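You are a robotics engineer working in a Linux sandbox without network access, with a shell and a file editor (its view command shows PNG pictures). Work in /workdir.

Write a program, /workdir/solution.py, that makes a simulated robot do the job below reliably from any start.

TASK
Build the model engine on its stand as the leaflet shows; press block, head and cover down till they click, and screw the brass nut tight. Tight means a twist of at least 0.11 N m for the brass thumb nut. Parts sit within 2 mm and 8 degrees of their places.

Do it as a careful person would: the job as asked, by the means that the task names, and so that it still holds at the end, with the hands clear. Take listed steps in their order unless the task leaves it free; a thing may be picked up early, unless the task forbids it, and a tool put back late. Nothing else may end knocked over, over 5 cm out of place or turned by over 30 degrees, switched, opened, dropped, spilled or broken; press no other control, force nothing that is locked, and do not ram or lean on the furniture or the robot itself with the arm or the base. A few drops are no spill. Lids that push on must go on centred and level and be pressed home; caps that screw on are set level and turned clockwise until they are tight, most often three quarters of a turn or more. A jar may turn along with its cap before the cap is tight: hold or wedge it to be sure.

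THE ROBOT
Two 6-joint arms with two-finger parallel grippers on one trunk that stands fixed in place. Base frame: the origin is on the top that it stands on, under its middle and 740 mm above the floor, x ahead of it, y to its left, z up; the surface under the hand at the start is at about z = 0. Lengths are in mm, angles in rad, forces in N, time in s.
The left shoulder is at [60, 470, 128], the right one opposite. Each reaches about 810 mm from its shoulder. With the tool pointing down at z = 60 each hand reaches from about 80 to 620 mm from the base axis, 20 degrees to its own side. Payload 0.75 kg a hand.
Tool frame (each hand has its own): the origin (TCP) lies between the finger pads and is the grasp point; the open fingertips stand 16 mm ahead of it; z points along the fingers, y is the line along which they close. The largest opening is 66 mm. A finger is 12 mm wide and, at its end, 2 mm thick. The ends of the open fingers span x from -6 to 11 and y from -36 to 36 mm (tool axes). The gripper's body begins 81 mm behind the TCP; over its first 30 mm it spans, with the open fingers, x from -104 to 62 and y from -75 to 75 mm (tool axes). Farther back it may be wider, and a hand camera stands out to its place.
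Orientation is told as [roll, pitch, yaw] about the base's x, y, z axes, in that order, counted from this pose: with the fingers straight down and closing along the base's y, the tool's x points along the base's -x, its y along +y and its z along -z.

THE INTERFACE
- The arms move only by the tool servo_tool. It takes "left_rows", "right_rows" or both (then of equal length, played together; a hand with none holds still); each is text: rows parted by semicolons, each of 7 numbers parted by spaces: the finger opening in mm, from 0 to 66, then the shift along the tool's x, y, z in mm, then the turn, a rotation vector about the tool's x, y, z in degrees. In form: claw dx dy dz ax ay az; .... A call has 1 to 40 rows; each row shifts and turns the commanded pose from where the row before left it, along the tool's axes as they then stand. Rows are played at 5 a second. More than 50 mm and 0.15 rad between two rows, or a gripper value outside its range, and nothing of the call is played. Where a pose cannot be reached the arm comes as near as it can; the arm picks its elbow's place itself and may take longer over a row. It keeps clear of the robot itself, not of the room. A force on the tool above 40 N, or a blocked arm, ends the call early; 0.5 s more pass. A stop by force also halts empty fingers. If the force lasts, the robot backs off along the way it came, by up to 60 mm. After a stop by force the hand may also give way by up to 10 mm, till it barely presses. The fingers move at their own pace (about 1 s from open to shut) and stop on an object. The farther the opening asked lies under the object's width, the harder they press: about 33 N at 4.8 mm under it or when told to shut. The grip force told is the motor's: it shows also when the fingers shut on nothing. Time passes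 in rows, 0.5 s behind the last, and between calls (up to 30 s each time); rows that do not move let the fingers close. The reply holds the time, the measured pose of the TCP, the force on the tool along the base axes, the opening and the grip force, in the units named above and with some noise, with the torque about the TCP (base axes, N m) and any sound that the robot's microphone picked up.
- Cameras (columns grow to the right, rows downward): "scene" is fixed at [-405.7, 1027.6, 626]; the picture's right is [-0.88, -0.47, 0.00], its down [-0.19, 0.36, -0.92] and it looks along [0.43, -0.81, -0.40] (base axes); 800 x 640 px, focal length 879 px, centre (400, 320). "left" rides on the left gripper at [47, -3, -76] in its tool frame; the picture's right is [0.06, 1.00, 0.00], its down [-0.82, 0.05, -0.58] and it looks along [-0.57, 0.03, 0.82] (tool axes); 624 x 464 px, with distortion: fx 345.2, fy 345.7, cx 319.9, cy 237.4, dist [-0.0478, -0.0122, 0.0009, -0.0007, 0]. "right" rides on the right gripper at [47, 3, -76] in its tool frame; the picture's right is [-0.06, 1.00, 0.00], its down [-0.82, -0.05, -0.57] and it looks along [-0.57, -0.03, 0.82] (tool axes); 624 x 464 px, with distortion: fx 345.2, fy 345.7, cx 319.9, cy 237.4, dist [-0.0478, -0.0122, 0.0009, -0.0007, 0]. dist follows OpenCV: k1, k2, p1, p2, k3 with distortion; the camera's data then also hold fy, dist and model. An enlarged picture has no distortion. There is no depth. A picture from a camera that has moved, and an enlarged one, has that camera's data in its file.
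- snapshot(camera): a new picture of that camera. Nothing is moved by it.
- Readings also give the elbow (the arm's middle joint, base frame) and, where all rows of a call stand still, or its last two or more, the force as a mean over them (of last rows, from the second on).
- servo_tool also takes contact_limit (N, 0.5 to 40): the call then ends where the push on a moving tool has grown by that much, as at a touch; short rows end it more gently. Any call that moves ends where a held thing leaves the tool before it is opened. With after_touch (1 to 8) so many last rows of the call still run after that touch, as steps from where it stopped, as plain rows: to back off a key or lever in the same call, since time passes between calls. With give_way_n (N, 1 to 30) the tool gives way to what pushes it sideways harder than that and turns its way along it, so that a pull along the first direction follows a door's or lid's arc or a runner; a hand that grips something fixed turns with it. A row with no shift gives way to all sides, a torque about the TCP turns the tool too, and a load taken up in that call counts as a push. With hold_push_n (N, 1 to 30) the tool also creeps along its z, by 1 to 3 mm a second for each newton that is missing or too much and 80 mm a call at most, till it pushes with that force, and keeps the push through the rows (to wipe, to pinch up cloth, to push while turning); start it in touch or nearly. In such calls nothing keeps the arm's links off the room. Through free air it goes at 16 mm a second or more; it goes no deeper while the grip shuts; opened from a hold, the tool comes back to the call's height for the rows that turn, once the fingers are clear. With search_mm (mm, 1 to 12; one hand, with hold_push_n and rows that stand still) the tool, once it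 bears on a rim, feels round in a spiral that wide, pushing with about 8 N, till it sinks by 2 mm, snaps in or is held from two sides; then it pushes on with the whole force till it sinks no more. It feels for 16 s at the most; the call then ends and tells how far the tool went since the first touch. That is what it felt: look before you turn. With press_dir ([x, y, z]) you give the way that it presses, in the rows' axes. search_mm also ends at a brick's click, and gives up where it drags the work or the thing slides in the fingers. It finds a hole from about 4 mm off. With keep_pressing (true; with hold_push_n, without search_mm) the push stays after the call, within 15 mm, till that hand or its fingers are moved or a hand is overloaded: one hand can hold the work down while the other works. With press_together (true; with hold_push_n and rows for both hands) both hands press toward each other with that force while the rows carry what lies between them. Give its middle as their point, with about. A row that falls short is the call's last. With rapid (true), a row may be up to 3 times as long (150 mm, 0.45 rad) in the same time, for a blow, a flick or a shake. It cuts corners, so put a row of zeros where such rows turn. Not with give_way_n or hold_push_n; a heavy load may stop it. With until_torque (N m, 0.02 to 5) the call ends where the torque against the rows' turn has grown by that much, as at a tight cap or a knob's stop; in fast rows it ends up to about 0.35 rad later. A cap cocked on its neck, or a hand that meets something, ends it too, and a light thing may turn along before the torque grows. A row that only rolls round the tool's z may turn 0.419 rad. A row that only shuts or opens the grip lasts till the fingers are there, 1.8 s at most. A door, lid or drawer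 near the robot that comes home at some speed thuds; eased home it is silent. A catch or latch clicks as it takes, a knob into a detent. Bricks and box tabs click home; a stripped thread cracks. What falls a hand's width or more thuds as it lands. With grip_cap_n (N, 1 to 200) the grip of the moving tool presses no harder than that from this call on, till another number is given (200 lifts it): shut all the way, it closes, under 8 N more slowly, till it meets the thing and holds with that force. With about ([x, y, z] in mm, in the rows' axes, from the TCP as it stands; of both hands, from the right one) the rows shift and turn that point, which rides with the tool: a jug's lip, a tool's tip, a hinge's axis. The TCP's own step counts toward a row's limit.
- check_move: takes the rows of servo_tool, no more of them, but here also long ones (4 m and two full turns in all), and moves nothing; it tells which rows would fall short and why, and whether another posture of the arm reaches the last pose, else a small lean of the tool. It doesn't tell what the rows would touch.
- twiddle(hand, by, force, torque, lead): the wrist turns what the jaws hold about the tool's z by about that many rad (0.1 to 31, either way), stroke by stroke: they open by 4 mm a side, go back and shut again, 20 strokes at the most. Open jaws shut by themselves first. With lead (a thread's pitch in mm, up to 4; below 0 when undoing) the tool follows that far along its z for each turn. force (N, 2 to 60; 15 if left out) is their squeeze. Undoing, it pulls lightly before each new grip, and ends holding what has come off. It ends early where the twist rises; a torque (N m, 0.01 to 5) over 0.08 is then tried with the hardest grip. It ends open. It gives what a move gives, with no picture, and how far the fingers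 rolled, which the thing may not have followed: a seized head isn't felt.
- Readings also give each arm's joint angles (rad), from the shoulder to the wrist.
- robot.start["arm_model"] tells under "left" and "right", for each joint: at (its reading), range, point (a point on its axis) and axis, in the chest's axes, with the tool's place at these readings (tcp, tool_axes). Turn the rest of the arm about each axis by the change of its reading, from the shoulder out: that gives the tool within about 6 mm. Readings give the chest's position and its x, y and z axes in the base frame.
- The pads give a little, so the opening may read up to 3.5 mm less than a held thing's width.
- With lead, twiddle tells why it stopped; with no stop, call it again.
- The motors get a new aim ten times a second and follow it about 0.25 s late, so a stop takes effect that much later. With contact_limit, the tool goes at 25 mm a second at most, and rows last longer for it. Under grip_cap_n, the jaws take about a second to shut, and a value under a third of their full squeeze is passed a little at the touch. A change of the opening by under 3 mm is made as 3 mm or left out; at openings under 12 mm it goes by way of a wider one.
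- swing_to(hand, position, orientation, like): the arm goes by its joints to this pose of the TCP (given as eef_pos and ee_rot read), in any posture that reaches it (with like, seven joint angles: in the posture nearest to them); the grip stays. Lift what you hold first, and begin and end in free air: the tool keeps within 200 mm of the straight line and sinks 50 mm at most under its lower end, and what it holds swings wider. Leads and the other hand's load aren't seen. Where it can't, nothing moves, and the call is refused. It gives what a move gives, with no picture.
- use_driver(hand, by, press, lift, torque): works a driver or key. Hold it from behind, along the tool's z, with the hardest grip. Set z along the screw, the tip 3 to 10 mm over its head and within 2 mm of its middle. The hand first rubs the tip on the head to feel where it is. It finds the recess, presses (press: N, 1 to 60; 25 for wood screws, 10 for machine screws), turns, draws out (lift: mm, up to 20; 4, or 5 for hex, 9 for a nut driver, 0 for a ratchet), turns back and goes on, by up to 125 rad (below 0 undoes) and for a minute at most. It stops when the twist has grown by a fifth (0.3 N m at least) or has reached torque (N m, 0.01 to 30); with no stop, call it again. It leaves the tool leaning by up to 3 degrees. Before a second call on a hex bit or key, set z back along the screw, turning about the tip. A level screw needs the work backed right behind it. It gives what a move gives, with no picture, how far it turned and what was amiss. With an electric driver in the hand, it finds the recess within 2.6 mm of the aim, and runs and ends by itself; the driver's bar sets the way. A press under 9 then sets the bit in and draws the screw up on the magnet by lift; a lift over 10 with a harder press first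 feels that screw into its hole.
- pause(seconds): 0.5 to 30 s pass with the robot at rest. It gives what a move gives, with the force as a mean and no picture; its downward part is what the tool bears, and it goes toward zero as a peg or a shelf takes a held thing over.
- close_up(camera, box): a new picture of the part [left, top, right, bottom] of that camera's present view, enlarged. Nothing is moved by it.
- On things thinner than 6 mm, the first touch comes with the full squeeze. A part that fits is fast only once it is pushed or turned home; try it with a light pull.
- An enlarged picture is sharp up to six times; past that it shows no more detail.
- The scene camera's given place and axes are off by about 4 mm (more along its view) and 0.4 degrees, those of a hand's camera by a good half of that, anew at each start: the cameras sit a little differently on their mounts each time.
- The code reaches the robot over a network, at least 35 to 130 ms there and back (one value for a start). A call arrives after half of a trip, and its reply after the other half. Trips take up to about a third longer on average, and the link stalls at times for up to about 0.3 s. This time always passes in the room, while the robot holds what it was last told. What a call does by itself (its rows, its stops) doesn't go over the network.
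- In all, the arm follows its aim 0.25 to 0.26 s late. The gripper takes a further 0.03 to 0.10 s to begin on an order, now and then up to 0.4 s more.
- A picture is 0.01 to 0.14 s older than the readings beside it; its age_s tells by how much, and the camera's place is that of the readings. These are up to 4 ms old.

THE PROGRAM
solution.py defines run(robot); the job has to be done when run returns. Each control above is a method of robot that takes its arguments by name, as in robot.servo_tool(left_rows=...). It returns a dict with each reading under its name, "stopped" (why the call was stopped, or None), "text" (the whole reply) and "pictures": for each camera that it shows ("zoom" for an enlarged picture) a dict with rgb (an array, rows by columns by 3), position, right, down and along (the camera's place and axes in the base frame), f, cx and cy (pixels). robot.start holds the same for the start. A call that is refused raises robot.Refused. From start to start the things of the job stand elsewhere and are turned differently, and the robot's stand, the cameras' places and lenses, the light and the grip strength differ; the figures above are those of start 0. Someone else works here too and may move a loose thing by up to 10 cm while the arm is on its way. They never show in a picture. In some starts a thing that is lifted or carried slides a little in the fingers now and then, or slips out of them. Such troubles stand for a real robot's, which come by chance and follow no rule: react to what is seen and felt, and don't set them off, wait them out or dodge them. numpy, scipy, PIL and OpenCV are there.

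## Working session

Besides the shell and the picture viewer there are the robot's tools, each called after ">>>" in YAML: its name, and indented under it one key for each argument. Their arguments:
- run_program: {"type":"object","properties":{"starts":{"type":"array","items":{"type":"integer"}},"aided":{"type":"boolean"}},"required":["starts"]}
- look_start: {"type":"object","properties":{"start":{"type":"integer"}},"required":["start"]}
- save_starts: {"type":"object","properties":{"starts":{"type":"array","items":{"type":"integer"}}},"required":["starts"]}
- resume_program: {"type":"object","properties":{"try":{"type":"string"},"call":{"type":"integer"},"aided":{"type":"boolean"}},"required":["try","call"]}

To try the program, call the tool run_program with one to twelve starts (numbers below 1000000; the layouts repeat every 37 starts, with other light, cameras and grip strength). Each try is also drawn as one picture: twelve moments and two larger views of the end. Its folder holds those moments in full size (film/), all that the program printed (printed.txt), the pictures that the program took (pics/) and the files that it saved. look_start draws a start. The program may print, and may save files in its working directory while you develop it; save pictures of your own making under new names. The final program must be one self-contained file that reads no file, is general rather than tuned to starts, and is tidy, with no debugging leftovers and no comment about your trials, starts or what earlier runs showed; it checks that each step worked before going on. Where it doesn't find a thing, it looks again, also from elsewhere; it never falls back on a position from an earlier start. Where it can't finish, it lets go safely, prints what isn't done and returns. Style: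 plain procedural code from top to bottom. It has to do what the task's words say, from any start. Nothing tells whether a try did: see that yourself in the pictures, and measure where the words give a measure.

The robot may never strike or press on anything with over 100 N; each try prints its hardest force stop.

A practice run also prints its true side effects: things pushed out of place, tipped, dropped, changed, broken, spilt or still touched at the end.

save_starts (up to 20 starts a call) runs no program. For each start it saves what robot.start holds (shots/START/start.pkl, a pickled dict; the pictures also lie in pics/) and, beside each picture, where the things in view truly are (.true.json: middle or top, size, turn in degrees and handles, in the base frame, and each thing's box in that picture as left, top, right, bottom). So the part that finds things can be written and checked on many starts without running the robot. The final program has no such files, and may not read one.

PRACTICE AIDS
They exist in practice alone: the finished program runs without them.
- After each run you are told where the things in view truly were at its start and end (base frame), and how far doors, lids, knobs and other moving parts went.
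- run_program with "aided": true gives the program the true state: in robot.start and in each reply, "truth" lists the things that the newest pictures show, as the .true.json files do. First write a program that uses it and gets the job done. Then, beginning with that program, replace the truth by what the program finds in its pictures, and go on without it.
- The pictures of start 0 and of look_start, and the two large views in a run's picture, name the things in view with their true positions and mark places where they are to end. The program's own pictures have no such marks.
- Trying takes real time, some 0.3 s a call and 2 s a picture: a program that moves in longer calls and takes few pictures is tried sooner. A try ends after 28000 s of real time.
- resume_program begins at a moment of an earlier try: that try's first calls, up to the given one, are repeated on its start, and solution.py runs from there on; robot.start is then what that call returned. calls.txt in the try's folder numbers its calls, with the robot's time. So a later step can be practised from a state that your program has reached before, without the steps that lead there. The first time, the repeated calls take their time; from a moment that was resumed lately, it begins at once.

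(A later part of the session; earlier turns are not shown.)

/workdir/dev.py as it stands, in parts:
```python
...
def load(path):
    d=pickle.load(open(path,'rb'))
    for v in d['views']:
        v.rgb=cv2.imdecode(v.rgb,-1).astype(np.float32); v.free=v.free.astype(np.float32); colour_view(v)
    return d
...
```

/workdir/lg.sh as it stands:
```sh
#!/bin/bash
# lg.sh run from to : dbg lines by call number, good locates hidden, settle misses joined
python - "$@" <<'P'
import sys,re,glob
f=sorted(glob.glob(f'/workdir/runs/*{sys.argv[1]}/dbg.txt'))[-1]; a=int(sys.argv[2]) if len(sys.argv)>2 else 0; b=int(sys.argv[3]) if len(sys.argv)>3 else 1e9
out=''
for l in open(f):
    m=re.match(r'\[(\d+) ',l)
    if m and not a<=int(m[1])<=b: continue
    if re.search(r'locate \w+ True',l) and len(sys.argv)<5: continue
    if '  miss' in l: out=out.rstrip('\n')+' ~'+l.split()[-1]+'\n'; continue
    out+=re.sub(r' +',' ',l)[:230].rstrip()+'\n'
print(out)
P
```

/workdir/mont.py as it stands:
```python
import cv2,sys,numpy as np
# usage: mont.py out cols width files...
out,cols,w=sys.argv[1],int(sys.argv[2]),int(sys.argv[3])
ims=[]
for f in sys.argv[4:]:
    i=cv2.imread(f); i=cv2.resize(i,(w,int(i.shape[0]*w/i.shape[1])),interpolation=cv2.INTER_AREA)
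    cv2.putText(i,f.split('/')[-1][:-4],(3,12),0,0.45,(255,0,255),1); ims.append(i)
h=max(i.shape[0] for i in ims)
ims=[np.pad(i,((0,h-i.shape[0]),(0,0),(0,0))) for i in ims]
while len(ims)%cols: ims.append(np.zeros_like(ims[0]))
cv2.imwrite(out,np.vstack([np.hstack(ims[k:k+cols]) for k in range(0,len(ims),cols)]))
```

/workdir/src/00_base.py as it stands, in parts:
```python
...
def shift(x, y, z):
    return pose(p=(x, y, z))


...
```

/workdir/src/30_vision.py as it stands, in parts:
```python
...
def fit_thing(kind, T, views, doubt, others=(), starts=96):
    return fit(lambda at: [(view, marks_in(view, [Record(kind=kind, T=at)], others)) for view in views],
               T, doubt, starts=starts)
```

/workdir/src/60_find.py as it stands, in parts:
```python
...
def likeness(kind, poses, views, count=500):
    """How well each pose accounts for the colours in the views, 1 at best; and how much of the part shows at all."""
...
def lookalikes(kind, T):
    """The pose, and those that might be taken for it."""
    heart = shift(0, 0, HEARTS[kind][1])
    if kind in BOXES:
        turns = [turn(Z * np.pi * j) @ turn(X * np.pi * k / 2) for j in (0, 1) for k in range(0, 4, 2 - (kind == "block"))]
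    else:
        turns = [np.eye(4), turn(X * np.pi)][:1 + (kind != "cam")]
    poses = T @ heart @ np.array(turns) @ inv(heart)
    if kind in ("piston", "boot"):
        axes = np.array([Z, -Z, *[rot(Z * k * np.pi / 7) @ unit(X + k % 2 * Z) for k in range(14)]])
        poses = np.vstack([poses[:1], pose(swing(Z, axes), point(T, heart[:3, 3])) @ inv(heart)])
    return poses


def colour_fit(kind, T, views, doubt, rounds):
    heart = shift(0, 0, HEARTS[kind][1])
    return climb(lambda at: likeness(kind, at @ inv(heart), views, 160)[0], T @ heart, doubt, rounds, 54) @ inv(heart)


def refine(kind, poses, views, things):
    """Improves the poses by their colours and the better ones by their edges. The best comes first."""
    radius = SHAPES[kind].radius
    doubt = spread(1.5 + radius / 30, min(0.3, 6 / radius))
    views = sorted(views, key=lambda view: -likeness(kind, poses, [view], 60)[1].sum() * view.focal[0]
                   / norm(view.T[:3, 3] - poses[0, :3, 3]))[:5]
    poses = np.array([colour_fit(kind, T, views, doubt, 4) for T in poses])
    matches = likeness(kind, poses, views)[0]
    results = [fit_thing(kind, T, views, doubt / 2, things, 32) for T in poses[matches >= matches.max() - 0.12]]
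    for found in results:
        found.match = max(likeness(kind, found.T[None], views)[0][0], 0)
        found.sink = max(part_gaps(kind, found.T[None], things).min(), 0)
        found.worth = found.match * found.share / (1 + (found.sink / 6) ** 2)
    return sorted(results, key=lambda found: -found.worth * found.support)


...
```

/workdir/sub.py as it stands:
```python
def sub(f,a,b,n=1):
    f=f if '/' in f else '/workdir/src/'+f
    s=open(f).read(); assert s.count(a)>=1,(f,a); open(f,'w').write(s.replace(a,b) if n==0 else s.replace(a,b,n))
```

```bash
cd /workdir && cat src/80_hand.py src/90_job.py x_log.py x_try.py build.sh dev.py sub.py
```

```text
# ---------------------------------------------------------------------------------------------------------------------
# Handling a part
# ---------------------------------------------------------------------------------------------------------------------

def reach_for(arm, thing, take, opening):
    """Brings the open fingers to the part, with a last look on the way."""
    grip = inv(thing.T) @ take
    travel(arm, posture(arm, take @ shift(0, 0, -40)))
    views = [look_at(arm, thing).close]
    found = refit(thing, [thing.T], grip[:3, 3], spread((1.2, 1.2, 0.5), (0.008, 0.008, 0.02)), views, arm.things)
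    if found.share + likeness(thing.kind, found.T[None], views)[0][0] / 2 < 0.48:
        raise Setback(f"the {thing.kind} has moved")
    thing.T, take = found.T, found.T @ grip
    set_claw(arm, opening)
    for back, pace, within in (16, 0.25, 1.3), (0, 0.15, 0.8):
        slide(arm, take @ shift(0, 0, -back), pace)
        settle(arm, take @ shift(0, 0, -back), [PAD], within)
    dbg('take', offset(tool_pose(arm), take) * MR)


def grasp(arm, thing, hold, width):
    """Shuts the fingers on the part and lifts it. The air cleaner's paper bears only a light grip."""
    set_claw(arm, 0, grip_cap_n=6 if thing.kind == "cleaner" else 200)
    dbg('width', arm.width, arm.reply[arm.hand + '_grip_force'])
    if abs(arm.width + 1 - width) > 4:
        raise Setback(f"the fingers missed the {thing.kind}")
    arm.held, arm.hold, arm.span = thing, hold, arm.width
    slide(arm, shift(0, 0, 45) @ tool_pose(arm), 0.2)


def pick(thing, way):
    meant = inv(way.take) @ thing.T
    reach_for(way.arm, thing, way.take, way.opening)
    miss = offset(meant, inv(tool_pose(way.arm)) @ thing.T)
    grasp(way.arm, thing, nudge(meant, miss * [1, 0, 1, 0, 1, 0]), way.width)


def hook_block(arms, block):
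    """Takes up the block where it lies on its side, too wide for the fingers, and tells which arm has it.

    One finger reaches into a bore and tips the block up, till the other can shut on the wall beside that bore.
    """
    up, things, ways = np.sign(block.T[2, 1]), others(arms[0].things, block), []
    edge = block.T @ shift(0, -27 * up, 0)
    for arm, x, heading, slant in itertools.product(arms, BORES[1:3], (0, np.pi), np.linspace(0.55, 1.05, 6)):
        R = rot(-up * slant * X) @ leaning(heading, 0)
        rim = np.array([x, 7.5 * up, 66])
        take = block.T @ pose(R, rim - R @ (2.5, -33 * up * np.sign(R[1, 1]), 3))
        tipped = edge @ turn(-up * np.r_[np.linspace(0, slant - 0.5, 4), slant][:, None] * X) @ inv(edge) @ block.T
        arc = pose(p=point(tipped[:-1], rim) - point(block.T, rim)) @ take
        cost = strain(arm, arc, 66, things).max() + 3 * slant - part_gaps("block", shift(0, 0, 5) @ tipped, things).min() / 4
        grip = pose(leaning(heading, 0), (x, 18 * up, 57) - leaning(heading, 0) @ PAD)
        ways.append(Record(cost=cost, arm=arm, arc=arc, hold=inv(grip), slant=slant))
    way = min(ways, key=lambda one: one.cost)
    dbg('HOOK', way.cost, way.arm.hand, way.slant)
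    if way.cost > 60:
        raise Setback("there is no room to tip the block up")
    reach_for(way.arm, block, way.arc[0], 66)
    start = tool_pose(way.arm)
    follow(way.arm, posture(way.arm, start @ inv(way.arc[0]) @ way.arc[1:]), 0.08, free=False)
    grasp(way.arm, block, way.hold, 18)
    return way.arm


def watch(arm, thing):
    """Brings the camera to where it sees, from the side, the part that the other hand holds."""
    targets, screens = np.tile(centre(thing), (1500, 1)), body(arm.other)
    q = outlooks(arm, targets, DICE.uniform(260, 460, (1500, 1)), 110, (-1.0, -0.3))
    q = q[hand_gaps(arm, q, 66, screens, 90.0).min(0) > 80][:80]
    if len(q):
        worth, ways = prospects(arm, q, thing, others(arm.things, thing) + screens)
        sidelong = np.minimum(abs(ways @ tool_pose(arm.other)[:3, 1]), 0.7)
        travel(arm, q[np.argmax(worth + 3 * sidelong - ways[:, 2])], beside=True)


def check_hold(arm):
    """Measures how the part sits in the fingers, with both cameras: it may have slid."""
    thing, pad = arm.held, tool_pose(arm) @ shift(*PAD)
    looks = [look_at(arm, thing), look_at(arm.other, thing)]
    views = [look.close for look in looks[:1 + looks[1].located]]
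    pivot = point(inv(arm.hold), PAD)
    guesses = pad @ turn(Y * np.array([[0], [-0.22], [0.22], [-0.44], [0.44]])) @ inv(pad) @ thing.T
    found = refit(thing, guesses, pivot, spread((2.5, 0.6, 2.5), (0.02, 0.08, 0.02), pad[:3, :3]), views, arm.things)
    if found.share < 0.3:
        raise Setback(f"it is not clear how the {thing.kind} sits in the fingers")
    thing.T, arm.hold = found.T, inv(tool_pose(arm)) @ found.T


def placings(arm, goal):
    """The tool poses that put the held part at the goal, and the strain of each."""
    tools = spins(arm.held.kind, goal) @ inv(arm.hold)
    return tools, strain(arm, tools, arm.width + 5, others(arm.things, arm.held))


def aligned(arm, goal, tool):
    """The tool's pose, near the given one, at which the held part is at the goal."""
    if arm.held.kind in BOXES:
        return goal @ inv(arm.hold)
    R = (tool @ arm.hold)[:3, :3]
    return pose(swing(R[:, 2], goal[:3, 2]) @ R, goal[:3, 3]) @ inv(arm.hold)


def lower(arm, goal, entry):
    """Lines the held part up, so high over the goal, and lets it down. Tells whether it got there."""
    tool, feet = aligned(arm, goal, tool_pose(arm)), apply(arm.hold, FITS[arm.held.kind].feet)
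    settle(arm, shift(0, 0, entry + 2) @ tool, feet)
    for height in np.linspace(entry - 3, -2, 2 + entry // 10):
        through = follow(arm, [trim(arm, shift(0, 0, height) @ tool, feet)[1]], 0.06, free=False)
        left = offset(tool, tool_pose(arm))[2]
        dbg('down', height, offset(tool, tool_pose(arm)) * MR, arm.reply[arm.hand + '_ft_force'][2], arm.reply['stopped'] or '', arm.reply.get('heard', ''))
        if not through or left > height + 5.8:
            return False
    return True


def let_go(arm):
    arm.held = None
    set_claw(arm, arm.width + 5.5)
    slide(arm, tool_pose(arm) @ shift(0, 0, -40), 0.2)
    set_claw(arm, 66)


def put(arm, goal, entry):
    """Takes the held part to the goal, which it starts to enter from so high, and lets go."""
    tools, costs = placings(arm, goal)
    dbg('put', costs.min())
    if costs.min() > 60:
        raise Setback(f"the {arm.held.kind} cannot be put there as it is held")
    tool = tools[np.argmin(costs + rows_to(arm, posture(arm, tools)) / 30)]
    travel(arm, posture(arm, shift(0, 0, entry + 30) @ tool))
    watch(arm.other, arm.held)
    check_hold(arm)
    for stray in 0, 0, 0.8, 1.2, 1.5:
        tool = aligned(arm, goal, tool)
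        if strain(arm, tool, arm.width + 3, others(arm.things, arm.held)) > 100:
            break
        slide(arm, shift(0, 0, entry + 7) @ tool, 0.2)
        check_hold(arm)
        if lower(arm, shift(*stray * unit(DICE.normal(size=2)), 0) @ goal, entry):
            return let_go(arm)
    slide(arm, shift(0, 0, entry + 20) @ tool_pose(arm), 0.2)
    raise Setback(f"the {arm.held.kind} does not go in")


def set_aside(arm):
    """Puts the held part down on a free patch of the mat: the way it rests best, or else as the grip allows."""
    for rests in FITS[arm.held.kind].rests, [turn(Y * np.pi / 4)], [pose(arm.held.T[:3, :3])]:
        places = clear_places(arm.held, arm.things, rests, 24)
        costs = [placings(arm, place)[1].min() for place in places]
        if min(costs, default=np.inf) < 30:
            return put(arm, places[np.argmin(costs)], 4)
    raise Setback(f"there is no room to put the {arm.held.kind} down")


def press(arms, thing, forces):
    """Presses on the part's top with the fingertips, harder and harder. Tells whether it clicked."""
    top, width = TOPS[thing.kind]
    headings = np.arange(0, 2 * np.pi, np.pi if thing.kind in BOXES else np.pi / 6)
    R = on_engine(arms[0].things, FLAT)[:3, :3] @ leaning(*np.meshgrid(headings, (-0.2, 0, 0.2))).reshape(-1, 3, 3)
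    tools = pose(R, thing.T[:3, 3] + Z * top - R @ TIP)
    costs = np.array([strain(arm, shift(0, 0, 4) @ tools, width, arm.things) for arm in arms])
    side, k = np.unravel_index(costs.argmin(), costs.shape)
    arm, tool = arms[side], tools[k]
    travel(arm, posture(arm, shift(0, 0, 40) @ tool))
    locate(arm, picture(arm))
    set_claw(arm, width)
    slide(arm, shift(0, 0, 7) @ tool, 0.2)
    settle(arm, shift(0, 0, 5) @ tool, [TIP], 0.9)
    slide(arm, shift(0, 0, -1) @ tool, 0.06, free=False)
    rest = arm.aim
    for force in forces:
        through = push(arm, rest, -Z * force, TIP)
        clicked = "snap" in arm.reply.get("heard", "")
        dbg('press', force, offset(tool, tool_pose(arm)) * MR, arm.reply.get('heard', ''), arm.reply['stopped'] or '', arm.reply[arm.hand + '_ft_force'])
        if clicked or not through:
            break
    push(arm, rest, 0 * Z, TIP)
    let_go(arm)
    return clicked


TOPS = dict(crank=(13.6, 11), block=(66, 38), piston=(23, 0), head=(24, 40), cam=(3, 0), cover=(28.6, 28), boot=(13, 0),
            cleaner=(7, 24), nut=(6.5, 14))


def screw(arms, nut):
    return True


# ---------------------------------------------------------------------------------------------------------------------
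# The job
# ---------------------------------------------------------------------------------------------------------------------

def inspect(arm, thing):
    """Looks how the part sits, and tells how far over its seat it is: None if it is not in line with it at all."""
    views = look_round(arm, thing)
    goal, middle = on_engine(arm.things, thing.seat), SHAPES[thing.kind].middle
    guesses = [shift(0, 0, height) @ goal for height in range(0, FITS[thing.kind].entry + 1, 5)]
    found = refit(thing, guesses, middle, spread((0.8, 0.8, 2), 1 / SHAPES[thing.kind].radius), views, arm.things)
    thing.T = found.T
    miss = centre(thing) - point(goal, middle)
    dbg('inspect', miss, 'tilt %.3f' % angle(found.T[:3, 2], goal[:3, 2]))
    if found.share > 0.35 and norm(miss[:2]) < 1.8 and angle(found.T[:3, 2], goal[:3, 2]) < 0.14:
        return miss[2]
    return None


def drive_home(arms, thing):
    """Checks a part that has been put on the engine, and presses or screws it home as need be."""
    looker = min(arms, key=lambda arm: norm(tool_pose(arm)[:3, 3] - centre(thing)))
    height = inspect(looker, thing)
    if height is None:
        home = False
    elif thing.kind in BOXES:
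        home = height < 5.5 and (press(arms, thing, (10, 17, 23, 28, 33, 38)) or height < 0.6)
    elif thing.kind == "nut":
        home = height < 8 and screw(arms, thing)
    else:
        if height > 1.4:
            press(arms, thing, (5,))
            height = inspect(looker, thing)
        home = height is not None and height <= 1.4
    if not home:
        thing.seat = None
        raise Setback(f"the {thing.kind} is not home")
    thing.T, thing.landmark = on_engine(looker.things, thing.seat), True


def bring(arms, kind, seat):
    """Puts the handiest part of this kind on the seat, or does what brings that one move nearer."""
    things = arms[0].things
    goal = on_engine(things, seat)
    if not loose(things, kind):
        search(arms)
    choice = [one for one in loose(things, kind) if centre(one)[2] > 65] or loose(things, kind)
    if not choice:
        raise Setback(f"no loose {kind} is to be seen")
    thing = choice[0] if len(choice) == 1 else min(choice, key=lambda one: plan(arms, one, goal).cost)
    examine(arms, thing)
    thing.T = level(kind, thing.T)
    if any(one.astray for one in things):
        return
    if kind == "block" and abs(thing.T[2, 1]) > 0.8:
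        return set_aside(hook_block(arms, thing))
    way = plan(arms, thing, goal)
    if way.cost > 12:
        way = plan(arms, thing, goal, clear_places(thing, things, FITS[kind].rests, 12))
    dbg('PLAN', kind, '%.1f' % way.cost, way.arm.hand, way.width, way.take[:3, 2], way.rest is None or way.rest[:3, 2:].T.ravel())
    if way.cost > 80:
        raise Setback(f"the fingers cannot get at the {kind}")
    pick(thing, way)
    if way.rest is not None:
        return put(way.arm, way.rest, 4)
    put(way.arm, shift(0, 0, FITS[kind].drop) @ goal, FITS[kind].entry - FITS[kind].drop)
    thing.seat = seat


def clear_hands(arms):
    for arm in arms:
        if arm.held:
            set_aside(arm)
        elif arm.claw < 66:
            let_go(arm)


def fit_part(arms, kind, seat):
    """Works at one step of the leaflet till it is done, and tells whether it is."""
    things = arms[0].things
    for _ in range(14):
        try:
            clear_hands(arms)
            for stray in [thing for thing in things if thing.astray]:
                things[:] = others(things, stray)
                search(arms, centre(stray))
            placed = [thing for thing in loose(things, kind) if thing.seat is not None]
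            if placed:
                drive_home(arms, placed[0])
                return True
            bring(arms, kind, seat)
        except (Setback, arms[0].robot.Refused) as setback:
            dbg('SETBACK', setback)
    return False


def run(robot):
    arms = get_bearings(robot)
    for done, (kind, seat) in enumerate(STEPS):
        if not fit_part(arms, kind, seat):
            print("Not done:", ", ".join(kind for kind, _ in STEPS[done:]))
            break
import pickle, time
np.set_printoptions(precision=2,suppress=True,linewidth=200,legacy='1.25')
MR=np.repeat([1,1000],3); LOG=Record(n=0,t=0,file=None,robot=None)
def dbg(*a):
    if LOG.file is None: LOG.file=open('dbg.txt','w')
    print('[%d %.0f]'%(LOG.n,LOG.t),*a,file=LOG.file,flush=True)
class Logged:
    def __init__(s,robot): s.r=robot; s.start=robot.start; s.Refused=robot.Refused; s.f=open('log.pkl','wb'); s.truth=[]; s.note('start',{},robot.start); LOG.robot=s
    def note(s,name,k,r):
        r=dict(r); LOG.t=r.get('t',LOG.t); s.truth=r.get('truth',s.truth)
        if r.get('pictures'): r['pictures']={c:{**p,'rgb':cv2.imencode('.png',p['rgb'],[cv2.IMWRITE_PNG_COMPRESSION,1])[1]} for c,p in r['pictures'].items()}
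        pickle.dump((name,k,r),s.f); s.f.flush()
    def __getattr__(s,name):
        def f(**k):
            r=getattr(s.r,name)(**k); LOG.n+=1; s.note(name,k,r); return r
        return f
def show(tag,views,thing):
    for k,v in enumerate(views):
        im=np.clip(v.rgb,0,255).astype(np.uint8)[:,:,::-1].copy()
        m=marks_in(v,[thing])
        for a in project(v,m[:,:3]): cv2.circle(im,tuple((a*16).astype(int).tolist()),20,(255,0,255),-1,cv2.LINE_AA,4)
        cv2.putText(im,'%d %s %s'%(LOG.n,tag,thing.kind),(3,24),0,.9,(0,255,255),2)
        cv2.imwrite('s%04d_%d_%s_%s.jpg'%(LOG.n,k,tag,thing.kind),im)
import os
_run,_fit_part,_get_bearings=run,fit_part,get_bearings
def save_state(arms):
    pickle.dump(([Record(**{k:v for k,v in vars(a).items() if k not in('robot','other','things')}) for a in arms],arms[0].things),open('state%d.pkl'%LOG.n,'wb'))
def fit_part(arms,kind,seat):
    if any(t.kind==kind and np.allclose(t.seat,seat) for t in engine(arms[0].things)): return True
    for a in arms: a.eye.rgb=a.eye.rgb.astype(np.uint8)
    dbg('=== STEP',kind); save_state(arms)
    if kind==UNTIL: return False
    r=_fit_part(arms,kind,seat)
    if kind=='nut' or not r: save_state(arms)
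    return r
def get_bearings(robot):
    if not robot.start['t']: return _get_bearings(robot)
    A,things=pickle.load(open(RESUME,'rb')); LOG.n=int(RESUME.split('state')[1][:-4])
    for a,o in zip(A,A[::-1]): a.robot,a.other,a.things=robot,o,things
    return A
def run(robot):
    robot.start.setdefault('t',1)
    try: _run(Logged(robot))
    except Exception:
        import traceback; dbg('CRASH',traceback.format_exc()); print('CRASH')
    dbg('END cpu %.0f'%time.process_time())
UNTIL=RESUME=None
#!/bin/bash
# build.sh [extra files]: solution.py = src + extras
cd /workdir; cat src/*.py "$@" > solution.py; python -c "import ast;ast.parse(open('solution.py').read())"
import pickle,sys,json,time,re,glob,os
for f in sorted(glob.glob('/workdir/src/*.py')): exec(compile(open(f).read(),f,'exec'))
np.set_printoptions(precision=2,suppress=True,linewidth=200)
def draw(view,shown,others=(),k=1,label=None):
    im=np.clip(view.rgb,0,255).astype(np.uint8)[:,:,::-1].copy()
    if k!=1: im=cv2.resize(im,None,fx=k,fy=k,interpolation=cv2.INTER_CUBIC)
    if len(shown):
      m=marks_in(view,shown,others)
      for a,b,l in zip(project(view,m[:,:3]),project(view,m[:,:3]+m[:,3:6]),m[:,6]):
        d=unit(b-a)*1.5;a=(a+.5)*k-.5
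        cv2.line(im,tuple(((a-d)*16).astype(int).tolist()),tuple(((a+d)*16).astype(int).tolist()),[(255,0,255),(255,255,0),(0,0,255)][int(l)],1,cv2.LINE_AA,4)
    if label: cv2.putText(im,label,(3,14),0,.5,(0,0,0),3);cv2.putText(im,label,(3,14),0,.5,(255,255,255),1)
    return im
def sheet(ims,cols=3,out='/workdir/v/a.png',w=None):
    if w: ims=[cv2.resize(i,(w,int(i.shape[0]*w/i.shape[1])),interpolation=cv2.INTER_AREA) for i in ims]
    H=max(i.shape[0] for i in ims);W=max(i.shape[1] for i in ims)
    ims=[np.pad(i,((0,H-i.shape[0]),(0,W-i.shape[1]),(0,0))) for i in ims]
    while len(ims)%cols: ims.append(ims[0]*0)
    cv2.imwrite(out,np.vstack([np.hstack(ims[k:k+cols]) for k in range(0,len(ims),cols)]))
def load(path):
    d=pickle.load(open(path,'rb'))
    for v in d['views']:
        v.rgb=cv2.imdecode(v.rgb,-1).astype(np.float32); v.free=v.free.astype(np.float32); colour_view(v)
    return d
MR=np.repeat([1,1000],3); QUIET=[False]; DBG=[]
def dbg(*a):
    DBG.append(a)
    if not QUIET[0]: print(*a)
def read_log(path):
    f=open(path+'/log.pkl','rb')
    while True:
        try: name,k,r=pickle.load(f)
        except EOFError: return
        for p in (r.get('pictures') or {}).values(): p['rgb']=cv2.imdecode(p['rgb'],-1)
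        yield name,k,r
def fixed_things(): return [Record(kind='room',T=np.eye(4),landmark=False),Record(kind='robot',T=ROUGH_BASE,landmark=False),Record(kind='leaflet',T=shift(0,175,TABLE),landmark=False),
      Record(kind='mat',T=np.eye(4),landmark=True),Record(kind='plinth',T=SUMP,landmark=True,seat=FLAT),Record(kind='sump',T=SUMP,landmark=True,seat=FLAT)]
def replay(path):
    log=read_log(path); rb=Record(start=next(log)[2]); rb.snapshot=lambda camera:rb.pic
    things=fixed_things(); A={h:make_arm(rb,h,things) for h in('left','right')}; views=[]; truth={}
    for name,k,r in log:
        for t in r.get('truth',[]):
            if not any(n==t['name'] and norm(np.subtract(c,t['centre']))<4 for n,c in truth): truth[(t['name'],tuple(t['centre']))]=t
        if name=='servo_tool':
            for a in A.values(): take_readings(a,r)
        if name=='snapshot':
            rb.pic=r; a=A[k['camera']]
            if not hasattr(a,'eye'): mount_camera(a); continue
            v=picture(a)
            if locate(a,v): views.append(v)
    return list(A.values()),things,views,list(truth.values())
def cached(i):
    V,T,B=pickle.load(open(f'/workdir/cache/{i}.pkl','rb'))
    for v in V: v.screens=[]; v.rgb=v.rgb.astype(np.float32); v.free=v.free.astype(np.float32); colour_view(v)
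    things=fixed_things(); things[1].T=B
    return V,T,things
def layouts(): return sorted(int(os.path.basename(f)[:-4]) for f in glob.glob('/workdir/cache/[0-9]*.pkl'))
def crop(v,c,rad,shown=(),size=120,label=None):
    k=size/2/(rad*v.focal[0]/norm(c-v.T[:3,3]));p=project(v,c);M=np.array([[k,0,size/2-k*p[0]],[0,k,size/2-k*p[1]]])
    w=lambda a:cv2.warpAffine(a,M,(size,size),flags=cv2.INTER_LINEAR)
    return draw(Record(T=v.T,rgb=w(v.rgb),free=w(v.free),mat=w(v.mat),lens=v.lens,focal=v.focal*k,centre=v.centre*k+M[:,2]),shown,label=label)
def seeing(V,c,things=()): return sorted([v for v in V if sample(v.free,project(v,c[None]+np.r_[np.eye(3),-np.eye(3)]*10)).min()>.9 and not hidden(c[None],v.T[:3,3],things)[0]],key=lambda v:norm(v.T[:3,3]-c))
PAL=np.array([(255,0,255),(0,130,0),(130,170,200),(40,60,110),(255,0,0),(0,0,255),(0,120,255),(0,255,255),(0,150,150),(255,255,255),(0,0,0)],np.uint8)
def joint_log(path,hand):
    log=read_log(path); rb=Record(start=next(log)[2]); a=make_arm(rb,hand,[]); C=forward(a,a.q); out=[]
    for n,(name,k,r) in enumerate(log,1):
        if hand+'_eef_pos' not in r: continue
        take_readings(a,r)
        if hand+'_rows' in k:
            for row in k[hand+'_rows'].split(';'):
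                x=np.array(row.split(),float); C=C@pose(rot(np.radians(x[4:])),x[1:4])
            if r['stopped']: C=forward(a,a.q)
            out.append(Record(n=n,t=r['t'],q=a.q,aim=backward(a,C),rows=k[hand+'_rows'].count(';')+1,F=np.array(r[hand+'_ft_force']),M=np.array(r[hand+'_torque']),r=r))
    return a,out
def top_map(things,label='',k=.5):
    im=np.full((int(620*k),int(1000*k),3),200,np.uint8); px=lambda P:((np.asarray(P)[...,:2]*[1,-1]+[500,280])*k).astype(int)
    cv2.rectangle(im,tuple(px(-MAT).tolist()),tuple(px(MAT).tolist()),(90,130,90),-1)
    P=np.vstack([np.c_[apply(t.T,SHAPES[t.kind].skin[:,:3]),SHAPES[t.kind].skin[:,7]] for t in things if t.kind!='room'])
    for p in P[np.argsort(P[:,2])]: cv2.circle(im,tuple(px(p).tolist()),2 if p[3]in(0,2,4,5) else 1,[(150,150,150),*PAL[1:].tolist(),(230,230,230)][int(p[3])],-1)
    for t in things:
        if t.kind=='block': cv2.arrowedLine(im,tuple(px(point(t.T,(0,0,33))).tolist()),tuple(px(point(t.T,(0,0,110))).tolist()),(0,0,255),2)
    cv2.putText(im,label,(3,20),0,.7,(0,0,0),2); return im
def things_of(i): return pickle.load(open(f'/workdir/cache/things{i}.pkl','rb'))
def sub(f,a,b,n=1):
    f=f if '/' in f else '/workdir/src/'+f
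    s=open(f).read(); assert s.count(a)>=1,(f,a); open(f,'w').write(s.replace(a,b) if n==0 else s.replace(a,b,n))
```

```bash
cd /workdir && ls runs | tail -20; ls runs/018_start3 | head -80; ./lg.sh 018_start3 0 400 | head -120
```

```text
012_start17
012_start28
012_start30
012_start34
012_start6
012_start7
012_start8
012_start9
013_start10
014_start10
014_start7
015_start10
015_start3
015_start7
016_start10
016_start7
017_start0
017_start3
018_start0
018_start3
calls.txt
dbg.txt
film
film.png
log.pkl
pics
printed.txt
s0038_0_ex_crank.jpg
s0038_1_ex_crank.jpg
s0056_0_ex_crank.jpg
s0056_1_ex_crank.jpg
s0059_0_fit_crank.jpg
s0075_0_fit_crank.jpg
s0075_1_fit_crank.jpg
s0080_0_fit_crank.jpg
s0080_1_fit_crank.jpg
s0098_0_fit_crank.jpg
s0098_1_fit_crank.jpg
s0104_0_ex_block.jpg
s0104_1_ex_block.jpg
s0107_0_fit_block.jpg
s0123_0_ex_block.jpg
s0123_1_ex_block.jpg
s0126_0_fit_block.jpg
s0142_0_fit_block.jpg
s0142_1_fit_block.jpg
s0147_0_fit_block.jpg
s0147_1_fit_block.jpg
s0164_0_ex_block.jpg
s0164_1_ex_block.jpg
s0167_0_fit_block.jpg
s0180_0_fit_block.jpg
s0180_1_fit_block.jpg
s0185_0_fit_block.jpg
s0185_1_fit_block.jpg
s0204_0_fit_block.jpg
s0204_1_fit_block.jpg
solution.py
state219.pkl
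state32.pkl
state98.pkl
[32 49] engine 0.57 3671 [-0.21 -0.01 0.57]
[32 49] stock block (array([-194.54, 68.11, 26.23]), 0.48)
[32 49] stock cover (array([139.67, 100.33, -0.06]), 0.36)
[32 49] stock head (array([-40.42, 68.66, -1.16]), 0.58)
[32 49] stock crank (array([-242.65, -6.76, 17.38]), 0.2)
[32 49] stock cleaner (array([282.69, 162.29, 3.61]), 0.52)
[32 49] stock cam (array([ 331.83, -112.38, 3.62]), 0.38)
[32 49] stock cam (array([204.75, -10.55, 14.74]), 0.27)
[32 49] stock piston (array([-239.54, -108.24, 26.48]), 0.38)
[32 49] stock piston (array([-27.09, -17.86, 14. ]), 0.11)
[32 49] stock piston (array([74.95, 43.63, 10.87]), 0.32)
[32 49] stock piston (array([-285.93, -107.55, 26.39]), 0.29)
[32 49] stock piston (array([-68.72, -20.22, 10.46]), 0.15)
[32 49] stock nut (array([307.64, -25.62, 6.91]), 0.51)
[32 49] stock boot (array([252.76, -84.81, 12.82]), 0.45)
[32 49] stock boot (array([247.91, -53. , 12.81]), 0.42)
[32 49] stock boot (array([119.51, -85.03, 13.07]), 0.43)
[32 49] stock boot (array([ 149.01, -162.96, 2.76]), 0.41)
[32 49] === STEP crank
[38 87] examine crank [ 0.19 0.46 455.96 0.07] [-242.63 -6.66 17.5 ] [0.02 0.1 0.12]
[38 87] SETBACK the crank is not where it was
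[50 102] stray? piston [-68.72 -20.22 10.46] False
[50 102] stock crank (array([-242.65, -6.74, 17.36]), 0.28)
[56 112] stray? piston [-68.72 -20.22 10.46] False
[56 112] examine crank [ 0.38 0.53 529.97 -0.07] [-242.2 -6.66 17.51] [0.45 0.08 0.15]
[56 112] PLAN crank 8.4 left 27 [ 0.07 -0.01 -1. ] True
[59 119] refit crank 1 0.57 277 [-0.12 0.01 0.86 -0.59 -7.05 0.72] ~2.95 ~1.65 ~0.66 ~1.37 ~1.14 ~0.20
[66 128] take [-0.14 -0.1 0.28 1.99 -5.77 -3.84]
[68 130] width 26.4 33.1
[69 132] put 6.8454429738070175
[75 147] refit crank 2 0.53 472 [ -0.18 0.33 -1.08 -0.07 -13.32 -1.72]
[80 150] refit crank 2 0.48 423 [-0.04 -0.19 -0.2 -0.4 0.6 0.03] ~2.18 ~0.65 ~0.90 ~0.60 ~0.50
[85 157] down 11.0 [ 0.63 0.42 12.42 0.59 -7.24 1.12] 2.9
[86 159] down 4.5 [ -0.26 0.08 4.33 3.34 -12.45 2.15] 2.6
[87 161] down -2.0 [ 0.09 0.58 -0.74 1.24 -5.31 -1.95] 3.4
[98 177] engine 0.56 568 [-0.25 -0.01 0.55]
[98 177] refit crank 2 0.46 440 [ 0.01 -0.26 0.26 -2.96 5.06 0.6 ]
[98 177] inspect [ 0.2 0.3 -0.37] tilt 0.001
[98 177] === STEP block
[104 186] examine block [ 0.7 0.47 265.44 -0. ] [-191.98 133.6 26.45] [ 2.56 65.49 0.22]
[104 186] HOOK 1.94599271267407 left 0.55
[107 193] refit block 1 0.42 94 [ 0.77 0.64 -0.05 4.55 0.93 3.49] ~0.85 ~0.58
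[110 197] take [-0.12 0.56 -0.36 -0.15 1.69 0.72]
[113 202] width 5.2 33.1
[113 202] SETBACK the fingers missed the block
[123 216] stray? piston [-68.72 -20.22 10.46] False
[123 216] examine block [ 0.82 0.73 273.37 -0. ] [-183.97 31.04 26.76] [ 7.44 -103.4 0.15]
[123 216] HOOK 2.561588398069938 left 0.8500000000000001
[126 221] refit block 1 0.76 174 [ 0.25 -0.23 0.68 1.06 1.06 -5.25] ~1.31 ~0.56 ~0.90 ~0.59
[131 227] take [ 0.42 -0.4 -0.59 6.35 1.21 -0.75]
[134 232] width 16.7 33.1
[135 234] put 0.15389032307854802
[142 254] refit block 2 0.72 257 [ -1.09 0.29 -5.16 12.27 -12.31 -2.11]
[147 257] refit block 2 0.73 257 [ 0.4 -0.2 -0.15 0.34 0.77 2.22] ~3.82 ~1.15 ~1.00 ~1.02 ~0.44
[152 264] down 1.0 [-0.46 -0.91 2.8 9.74 -7.67 0.14] 2.9
[153 265] down -2.0 [-0.48 -0.82 -0.27 4.09 -3.35 -0.03] 0.6
[164 280] stray? piston [-68.72 -20.22 10.46] False
[164 280] examine block [ 0.68 0.56 421.15 1. ] [-205.2 67.85 -0.79] [-0.56 0.41 -0.43]
[164 280] PLAN block 2.0 left 54 [ 0.13 -0.14 -0.98] True
[167 286] refit block 1 0.71 157 [ 0.41 -0.39 0.81 7.21 -1.35 1.15] ~2.02 ~0.59 ~0.76
[171 292] take [ 0.68 0.13 -0.6 -5.99 -2.53 8.22]
[173 294] width 53.7 33.1
[174 296] put 0.48224549803951866
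[180 306] refit block 2 0.63 349 [-1.48 0.15 0.45 -5.33 3.59 4.42]
[185 309] refit block 2 0.48 270 [ 0.62 -0.21 -0.62 2.74 -1.6 2.39] ~2.94 ~1.10 ~1.03 ~1.47 ~1.02 ~0.24
[191 317] down 7.0 [ 0.47 -0.01 9.55 1.15 -6.19 1.52] 1.9
[192 319] down 2.5 [ 0.44 -0.02 6.37 3.08 -6.28 1.59] 2.2
[193 321] down -2.0 [ 0.01 -0.05 2.97 3.92 -8.34 1.34] 4.2
[204 336] stray? boot [119.51 -85.03 13.07] True
[204 336] engine 0.45 315 [-0.6 -0.06 -4.27]
[204 336] refit block 2 0.53 415 [-0.3 -0.21 -2.02 -8.92 8.63 -1.73]
[204 336] inspect [ 0.27 -0.11 0.94] tilt 0.005 ~0.98 ~0.92
[211 348] press 10 [-0.06 0.32 1.07 1.1 -3.01 -2.25] [-0.8, 3.3, 3.4]
[212 349] press 17 [-0.26 0.41 0.96 1.09 -5.05 -0.37] [4.5, -9.9, 17.6]
[213 350] press 23 [-0.46 0.22 0.67 3.11 -5.13 -0.42] [0.0, 0.9, 15.3]
[214 351] press 28 [-0.17 0.31 -0.05 2.03 -7.09 -0.56] snap [2.2, -4.5, 24.8]
[219 359] === STEP piston
[219 359] END cpu 79
```

```bash
cd /workdir && cat mock.py mk.sh | head -120; du -sh runs cache; df -h . | tail -1
```

```text
# kinematic smoke test: ideal vision, no contacts
exec(open('dev.py').read())
def show(*a): pass
A0=open('runs/017_start0/state32.pkl','rb').read() if os.path.exists('runs/017_start0/state32.pkl') else open(sorted(glob.glob('runs/017_start0/state*.pkl'))[0],'rb').read()
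class Mock:
    class Refused(Exception): pass
    def __init__(s,A): s.A=A; s.C={a.hand:shift(*a.shoulder)@forward(a,a.q) for a in A}; s.w={a.hand:66. for a in A}; s.min=0; s.t=0
    def servo_tool(s,**k):
        r=dict(stopped=None,heard='snap')
        for h in s.C:
            for row in k.get(h+'_rows','').split(';') if h+'_rows' in k else []:
                x=np.array(row.split(),float); assert norm(x[1:4])<50 and norm(np.radians(x[4:]))<.15,row
                s.C[h]=s.C[h]@pose(rot(np.radians(x[4:])),x[1:4]); s.w[h]=max(x[0],s.min if x[0]==0 else 0); s.t+=.2
            T=s.C[h]; r.update({h+'_eef_pos':T[:3,3],h+'_ee_rot':Rotation.from_matrix(T[:3,:3]@DOWN).as_euler('xyz'),h+'_width':s.w[h],h+'_ft_force':[0,0,0],h+'_torque':[0,0,0],h+'_grip_force':0})
        s.t+=.6; return r
FRICTION=FRICTION*0
_grasp=grasp
def grasp(arm,thing,hold,width): arm.robot.min=width-1; _grasp(arm,thing,hold,width)
def picture(arm,*a): return Record(T=tool_pose(arm)@arm.eye.T)
def locate(*a): return True
def without(v,t): return v
def note_strays(*a): pass
def track_engine(*a): pass
def sightings(*a): return []
def search(*a): raise Setback('search')
def likeness(*a): return [[.5]]
def screw(*a): return True
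def find(kind,views,things,seeds): return Record(T=seeds[0],match=.6,share=.7,support=99)
def refit(thing,guesses,*a): return Record(T=guesses[0],share=.7,support=99)
QUIET[0]=True
if __name__=='__main__':
  for i in map(int,sys.argv[1:]):
    A,_=pickle.loads(A0); old=things_of(i); DBG.clear(); t0=time.process_time()
    things=[make_thing(t.kind,t.T,t.landmark) for t in old if t.kind!='stand']; things[4:4]=[make_thing(k,SUMP,True,FLAT) for k in('plinth','sump')]
    for a,o in zip(A,A[::-1]):
        a.things,a.other=things,o; a.error*=0; a.bias*=0; a.error[:3]=things[1].T[:3,3]-ROUGH_BASE[:3,3]; a.aim=a.q=np.array([-0.35*np.sign(a.shoulder[1]),-.3,1.75,0,1.55,0])
    R=Mock(A)
    for a in A: a.robot=R
    bad=next((k for k,s in STEPS if not fit_part(A,k,s)),None)
    print(i,'failed',bad,'%.0fs cpu %.0f'%(R.t,time.process_time()-t0),[('%.0f'%d[1],d[2],'%.2f'%d[3]) for d in DBG if d[0]=='HOOK'][:2],{str(d[1]) for d in DBG if d[0]=='SETBACK'},'worst put %.0f'%max(d[1] for d in DBG if d[0]=='put'),flush=True)
cd /workdir; export OMP_NUM_THREADS=1 OPENBLAS_NUM_THREADS=1; python mock.py $1 > v/a.txt 2>&1 & python mock.py $2 > v/b.txt 2>&1; wait; tail -n 12 v/a.txt v/b.txt | cut -c1-250
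2.2G	runs
449M	cache
/dev/vda        252G  4.3G   77G   6% /
```

```bash
cd /workdir && cat > rp.py <<'E'
# rp.py RUN : replays a run's own solution.py against its log; returns namespace, use hook(ns) to patch
import pickle,sys,os,cv2,tempfile,glob
class Done(BaseException): pass
def replay_run(run,hook,stop=1e9):
    path=sorted(glob.glob(f'/workdir/runs/*{run}'))[-1]
    f=open(path+'/log.pkl','rb')
    def nxt():
        try: name,k,r=pickle.load(f)
        except EOFError: raise Done
        for p in (r.get('pictures') or {}).values(): p['rgb']=cv2.imdecode(p['rgb'],-1)
        return name,k,r
    class R:
        class Refused(Exception): pass
        start=nxt()[2]; n=0
        def __getattr__(s,name):
            def g(**k):
                s.n+=1
                if s.n>stop: raise Done
                n,kk,r=nxt(); assert n==name,(s.n,n,name); return r
            return g
    ns={'__name__':'sol'}; exec(compile(open(path+'/solution.py').read(),'sol','exec'),ns); hook(ns)
    here=os.getcwd(); os.makedirs('/tmp/rp',exist_ok=True); os.chdir('/tmp/rp')
    try: ns['run'](R())
    except Done: pass
    os.chdir(here); return ns
E
cat > /tmp/a.py <<'E'
import sys; sys.path.insert(0,'/workdir')
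from rp import *
cases=[]
def hook(ns):
    f=ns['find']
    def find(kind,views,things,seeds):
        if len(views)==2: cases.append(pickle.dumps((kind,views,things,seeds)))
        return f(kind,views,things,seeds)
    ns['find']=find
    r=ns['refine']
    def refine(kind,poses,views,things):
        out=r(kind,poses,views,things)
        if kind in('crank','block'): print(ns['LOG'].n,kind,len(poses),[(o.T[:3,3].round(0),o.T[:3,2].round(1),round(o.match,2),round(o.share,2),round(o.support),round(o.sink,1)) for o in out])
        return out
    ns['refine']=refine
replay_run('018_start3',hook,125)
pickle.dump(cases,open('/tmp/cases.pkl','wb'))
E
time python /tmp/a.py; grep -a examine /tmp/rp/dbg.txt
```

```text
32 block 1 [(array([-192.,  135.,   27.]), array([-0., -1., -0.]), 0.75, 0.34, 527, 0)]
32 block 1 [(array([-195.,   62.,   19.]), array([0.1, 0.9, 0.4]), 0.54, 0.22, 182, 0)]
32 block 1 [(array([-192.,  135.,   27.]), array([-0., -1., -0.]), 0.79, 0.42, 552, 0)]
32 block 1 [(array([-193.,  102.,   65.]), array([-0. , -0.1, -1. ]), 0.68, 0.27, 325, 0)]
32 block 8 [(array([-195.,   68.,   26.]), array([0., 1., 0.]), 0.79, 0.61, 518, 0), (array([-195.,   68.,   26.]), array([0., 1., 0.]), 0.73, 0.48, 533, 0), (array([-192.,  135.,   27.]), array([-0., -1., -0.]), 0.79, 0.42, 553, 0), (array([-192.,  135.,   27.]), array([-0., -1., -0.]), 0.75, 0.34, 528, 0), (array([-193.,  100.,   65.]), array([-0. , -0.1, -1. ]), 0.75, 0.3, 290, 0), (array([-194.,   94.,   -1.]), array([0. , 0.1, 1. ]), 0.67, 0.25, 321, 0), (array([-192.,   96.,   79.]), array([-0.,  0., -1.]), 0.65, 0.26, 309, 5.6)]
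32 crank 1 [(array([-243.,   -7.,   17.]), array([-1. ,  0.1, -0.1]), 0.33, 0.6, 1569, 0)]
32 crank 2 [(array([-243.,   -7.,   17.]), array([-1. ,  0.1, -0.1]), 0.34, 0.6, 1568, 0)]
38 crank 1 [(array([-247.,   -7.,   18.]), array([-1. ,  0.1, -0.1]), 0.32, 0.23, 221, 0)]
38 crank 1 [(array([-257.,   -5.,   16.]), array([-1. ,  0.1, -0.1]), 0.23, 0.32, 312, 0)]
38 crank 1 [(array([-285.,   -3.,   15.]), array([-1. ,  0.1, -0.1]), 0.11, 0.28, 259, 0)]
38 crank 1 [(array([-243.,   -7.,   17.]), array([ 1. , -0.1,  0.1]), 0.17, 0.46, 450, 0)]
38 crank 2 [(array([-247.,   -7.,   17.]), array([-1. ,  0.1, -0.1]), 0.35, 0.25, 246, 0)]
50 crank 1 [(array([-243.,   -7.,   18.]), array([ 1. , -0.1,  0.1]), 0.32, 0.51, 1385, 0)]
50 crank 1 [(array([-243.,   -7.,   17.]), array([-1. ,  0.1, -0.1]), 0.46, 0.59, 1606, 0)]
50 crank 2 [(array([-243.,   -7.,   17.]), array([-1. ,  0.1, -0.1]), 0.46, 0.59, 1615, 0)]
56 crank 1 [(array([-242.,   -7.,   17.]), array([-1. ,  0.1, -0.1]), 0.37, 0.54, 537, 0)]
56 crank 1 [(array([-242.,   -7.,   17.]), array([-1. ,  0.1, -0.1]), 0.3, 0.31, 301, 0)]
56 crank 2 [(array([-242.,   -7.,   17.]), array([-1. ,  0.1, -0.1]), 0.39, 0.53, 531, 0.1)]
104 block 1 [(array([-194.,   68.,   26.]), array([ 0.,  1., -0.]), 0.7, 0.75, 392, 0)]
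104 block 1 [(array([-192.,  133.,   28.]), array([-0. , -1. , -0.1]), 0.59, 0.29, 179, 0)]
104 block 1 [(array([-194.,   69.,   48.]), array([-0. ,  1. , -0.1]), 0.38, 0.15, 106, 3.9)]
104 block 8 [(array([-194.,   68.,   26.]), array([ 0.,  1., -0.]), 0.7, 0.75, 391, 0), (array([-192.,  134.,   26.]), array([-0., -1.,  0.]), 0.69, 0.27, 203, 0), (array([-192.,  133.,   28.]), array([-0. , -1. , -0.1]), 0.59, 0.29, 178, 0), (array([-196.,   67.,   33.]), array([ 0.1,  1. , -0.1]), 0.68, 0.22, 156, 0), (array([-191.,   97.,   69.]), array([-0. , -0.1, -1. ]), 0.53, 0.26, 154, 0), (array([-197.,  103.,   62.]), array([ 0.1, -0. , -1. ]), 0.44, 0.19, 99, 0), (array([-188.,  101.,    6.]), array([ 0. , -0.1,  1. ]), 0.37, 0.13, 101, 1.0)]
CRASH
[38 87] examine crank [  0.35   0.25 245.74  -0.11] [-246.74   -6.54   16.75] [-4.09  0.22 -0.63]
[56 112] examine crank [  0.39   0.53 530.76  -0.07] [-242.21   -6.65   17.5 ] [0.43 0.08 0.13]
[104 186] examine block [  0.7    0.75 390.96  -0.  ] [-194.38   67.57   26.47] [ 0.16 -0.54  0.24]
real	1m5.979s
user	1m23.762s
sys	0m1.798s
```

```bash
cd /workdir && python mont.py v/a.png 2 624 runs/018_start3/s0038_* runs/018_start3/s0104_*
```

```text
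(no output)
```

View /workdir/v/a.png

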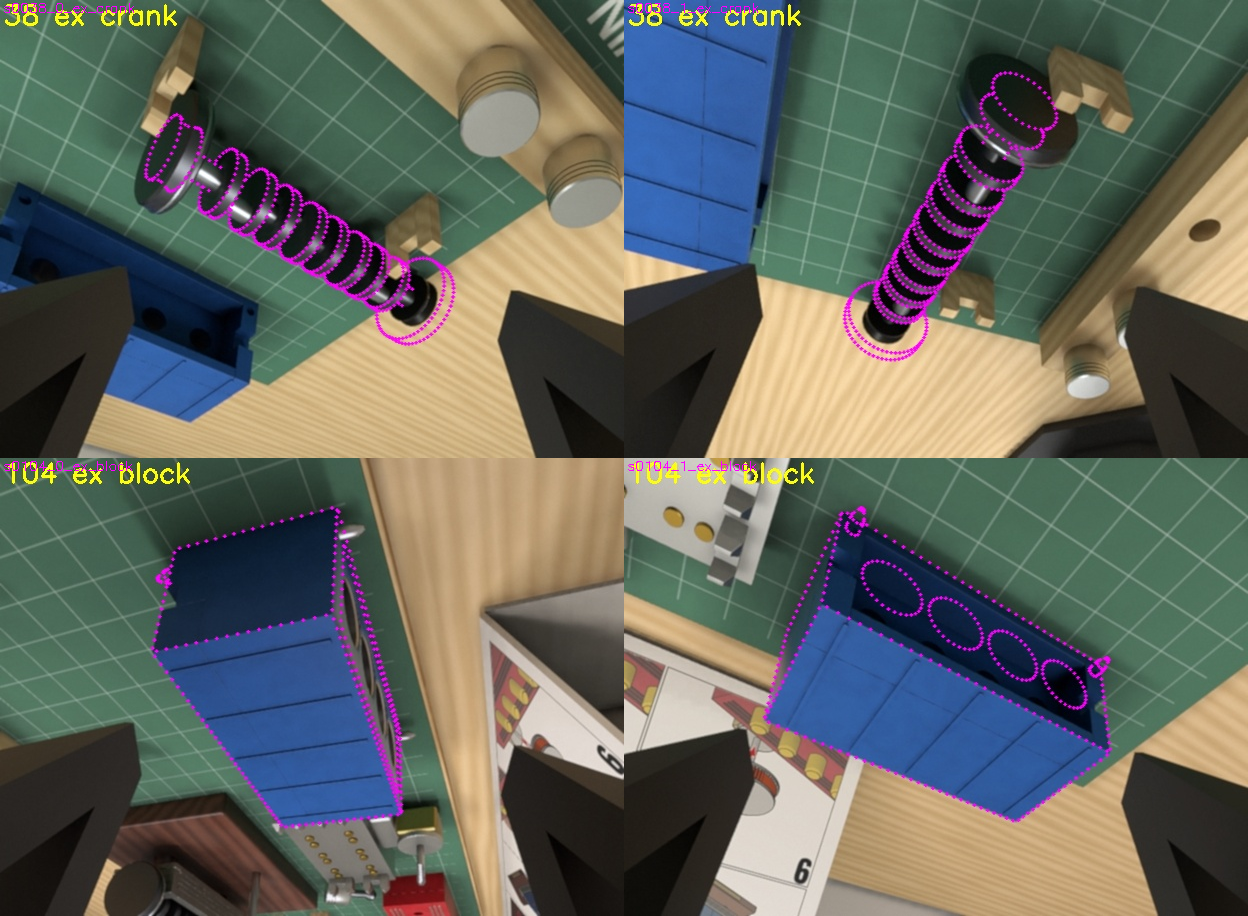

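```bash
cd /workdir && cat > /tmp/p.py <<'E'
import sys; sys.path.insert(0,'/workdir')
from sub import sub
sub('60_find.py','''    poses = np.array([colour_fit(kind, T, views, doubt, 4) for T in poses])
    matches = likeness(kind, poses, views)[0]
    results = [fit_thing(kind, T, views, doubt / 2, things, 32) for T in poses[matches >= matches.max() - 0.12]]
''','''    poses = np.array([*poses, *[colour_fit(kind, T, views, doubt, 4) for T in poses]])
    matches = likeness(kind, poses, views)[0]
    results = [fit_thing(kind, T, views, doubt / 2, things, 32) for T in poses[matches >= matches.max() - 0.15]]
''')
sub('60_find.py','''    if kind in ("piston", "boot"):
        axes''','''    if kind == "crank":
        poses = np.vstack([poses @ shift(0, 0, along) for along in (0, -4.5, 4.5, -14, 14)])
    if kind in ("piston", "boot"):
        axes''')
E
python /tmp/p.py
cat > /tmp/b.py <<'E'
exec(open('/workdir/dev.py').read())
cases=[pickle.loads(c) for c in pickle.load(open('/tmp/cases.pkl','rb'))]
for kind,views,things,seeds in cases:
    for k in range(5):
        t=time.process_time(); f=find(kind,views,things,seeds if k<3 else seeds[1:]); print(kind,f.T[:3,3],f.T[:3,2],'%.2f %.2f %d'%(f.match,f.share,f.support),'%.1fs'%(time.process_time()-t))
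E
OMP_NUM_THREADS=1 OPENBLAS_NUM_THREADS=1 python /tmp/b.py
```

```text
crank [-242.66   -6.64   17.44] [-0.99  0.08 -0.07] 0.36 0.55 539 2.1s
crank [-242.66   -6.64   17.47] [-0.99  0.08 -0.07] 0.32 0.55 548 1.6s
crank [-242.64   -6.65   17.45] [-0.99  0.08 -0.07] 0.34 0.55 538 1.6s
crank [-242.64   -6.66   17.46] [-0.99  0.08 -0.07] 0.36 0.55 544 1.5s
crank [-242.64   -6.66   17.45] [-0.99  0.08 -0.07] 0.35 0.55 537 1.7s
crank [-242.23   -6.65   17.46] [-0.99  0.08 -0.07] 0.39 0.53 531 0.7s
crank [-242.21   -6.65   17.49] [-0.99  0.08 -0.07] 0.39 0.54 536 0.8s
crank [-242.23   -6.65   17.47] [-0.99  0.08 -0.07] 0.40 0.53 531 0.7s
crank [-242.23   -6.65   17.47] [-0.99  0.08 -0.07] 0.35 0.53 533 1.1s
crank [-242.23   -6.65   17.47] [-0.99  0.08 -0.07] 0.42 0.53 531 0.9s
block [-194.38   67.57   26.47] [ 0.04  1.   -0.  ] 0.70 0.75 391 1.4s
block [-194.38   67.57   26.47] [ 0.04  1.   -0.  ] 0.70 0.75 391 1.1s
block [-194.38   67.57   26.47] [ 0.04  1.   -0.  ] 0.70 0.75 391 1.2s
block [-194.37   67.49   26.47] [ 0.04  1.   -0.  ] 0.67 0.47 323 1.1s
block [-194.38   67.57   26.47] [ 0.04  1.   -0.  ] 0.70 0.75 391 1.2s
```

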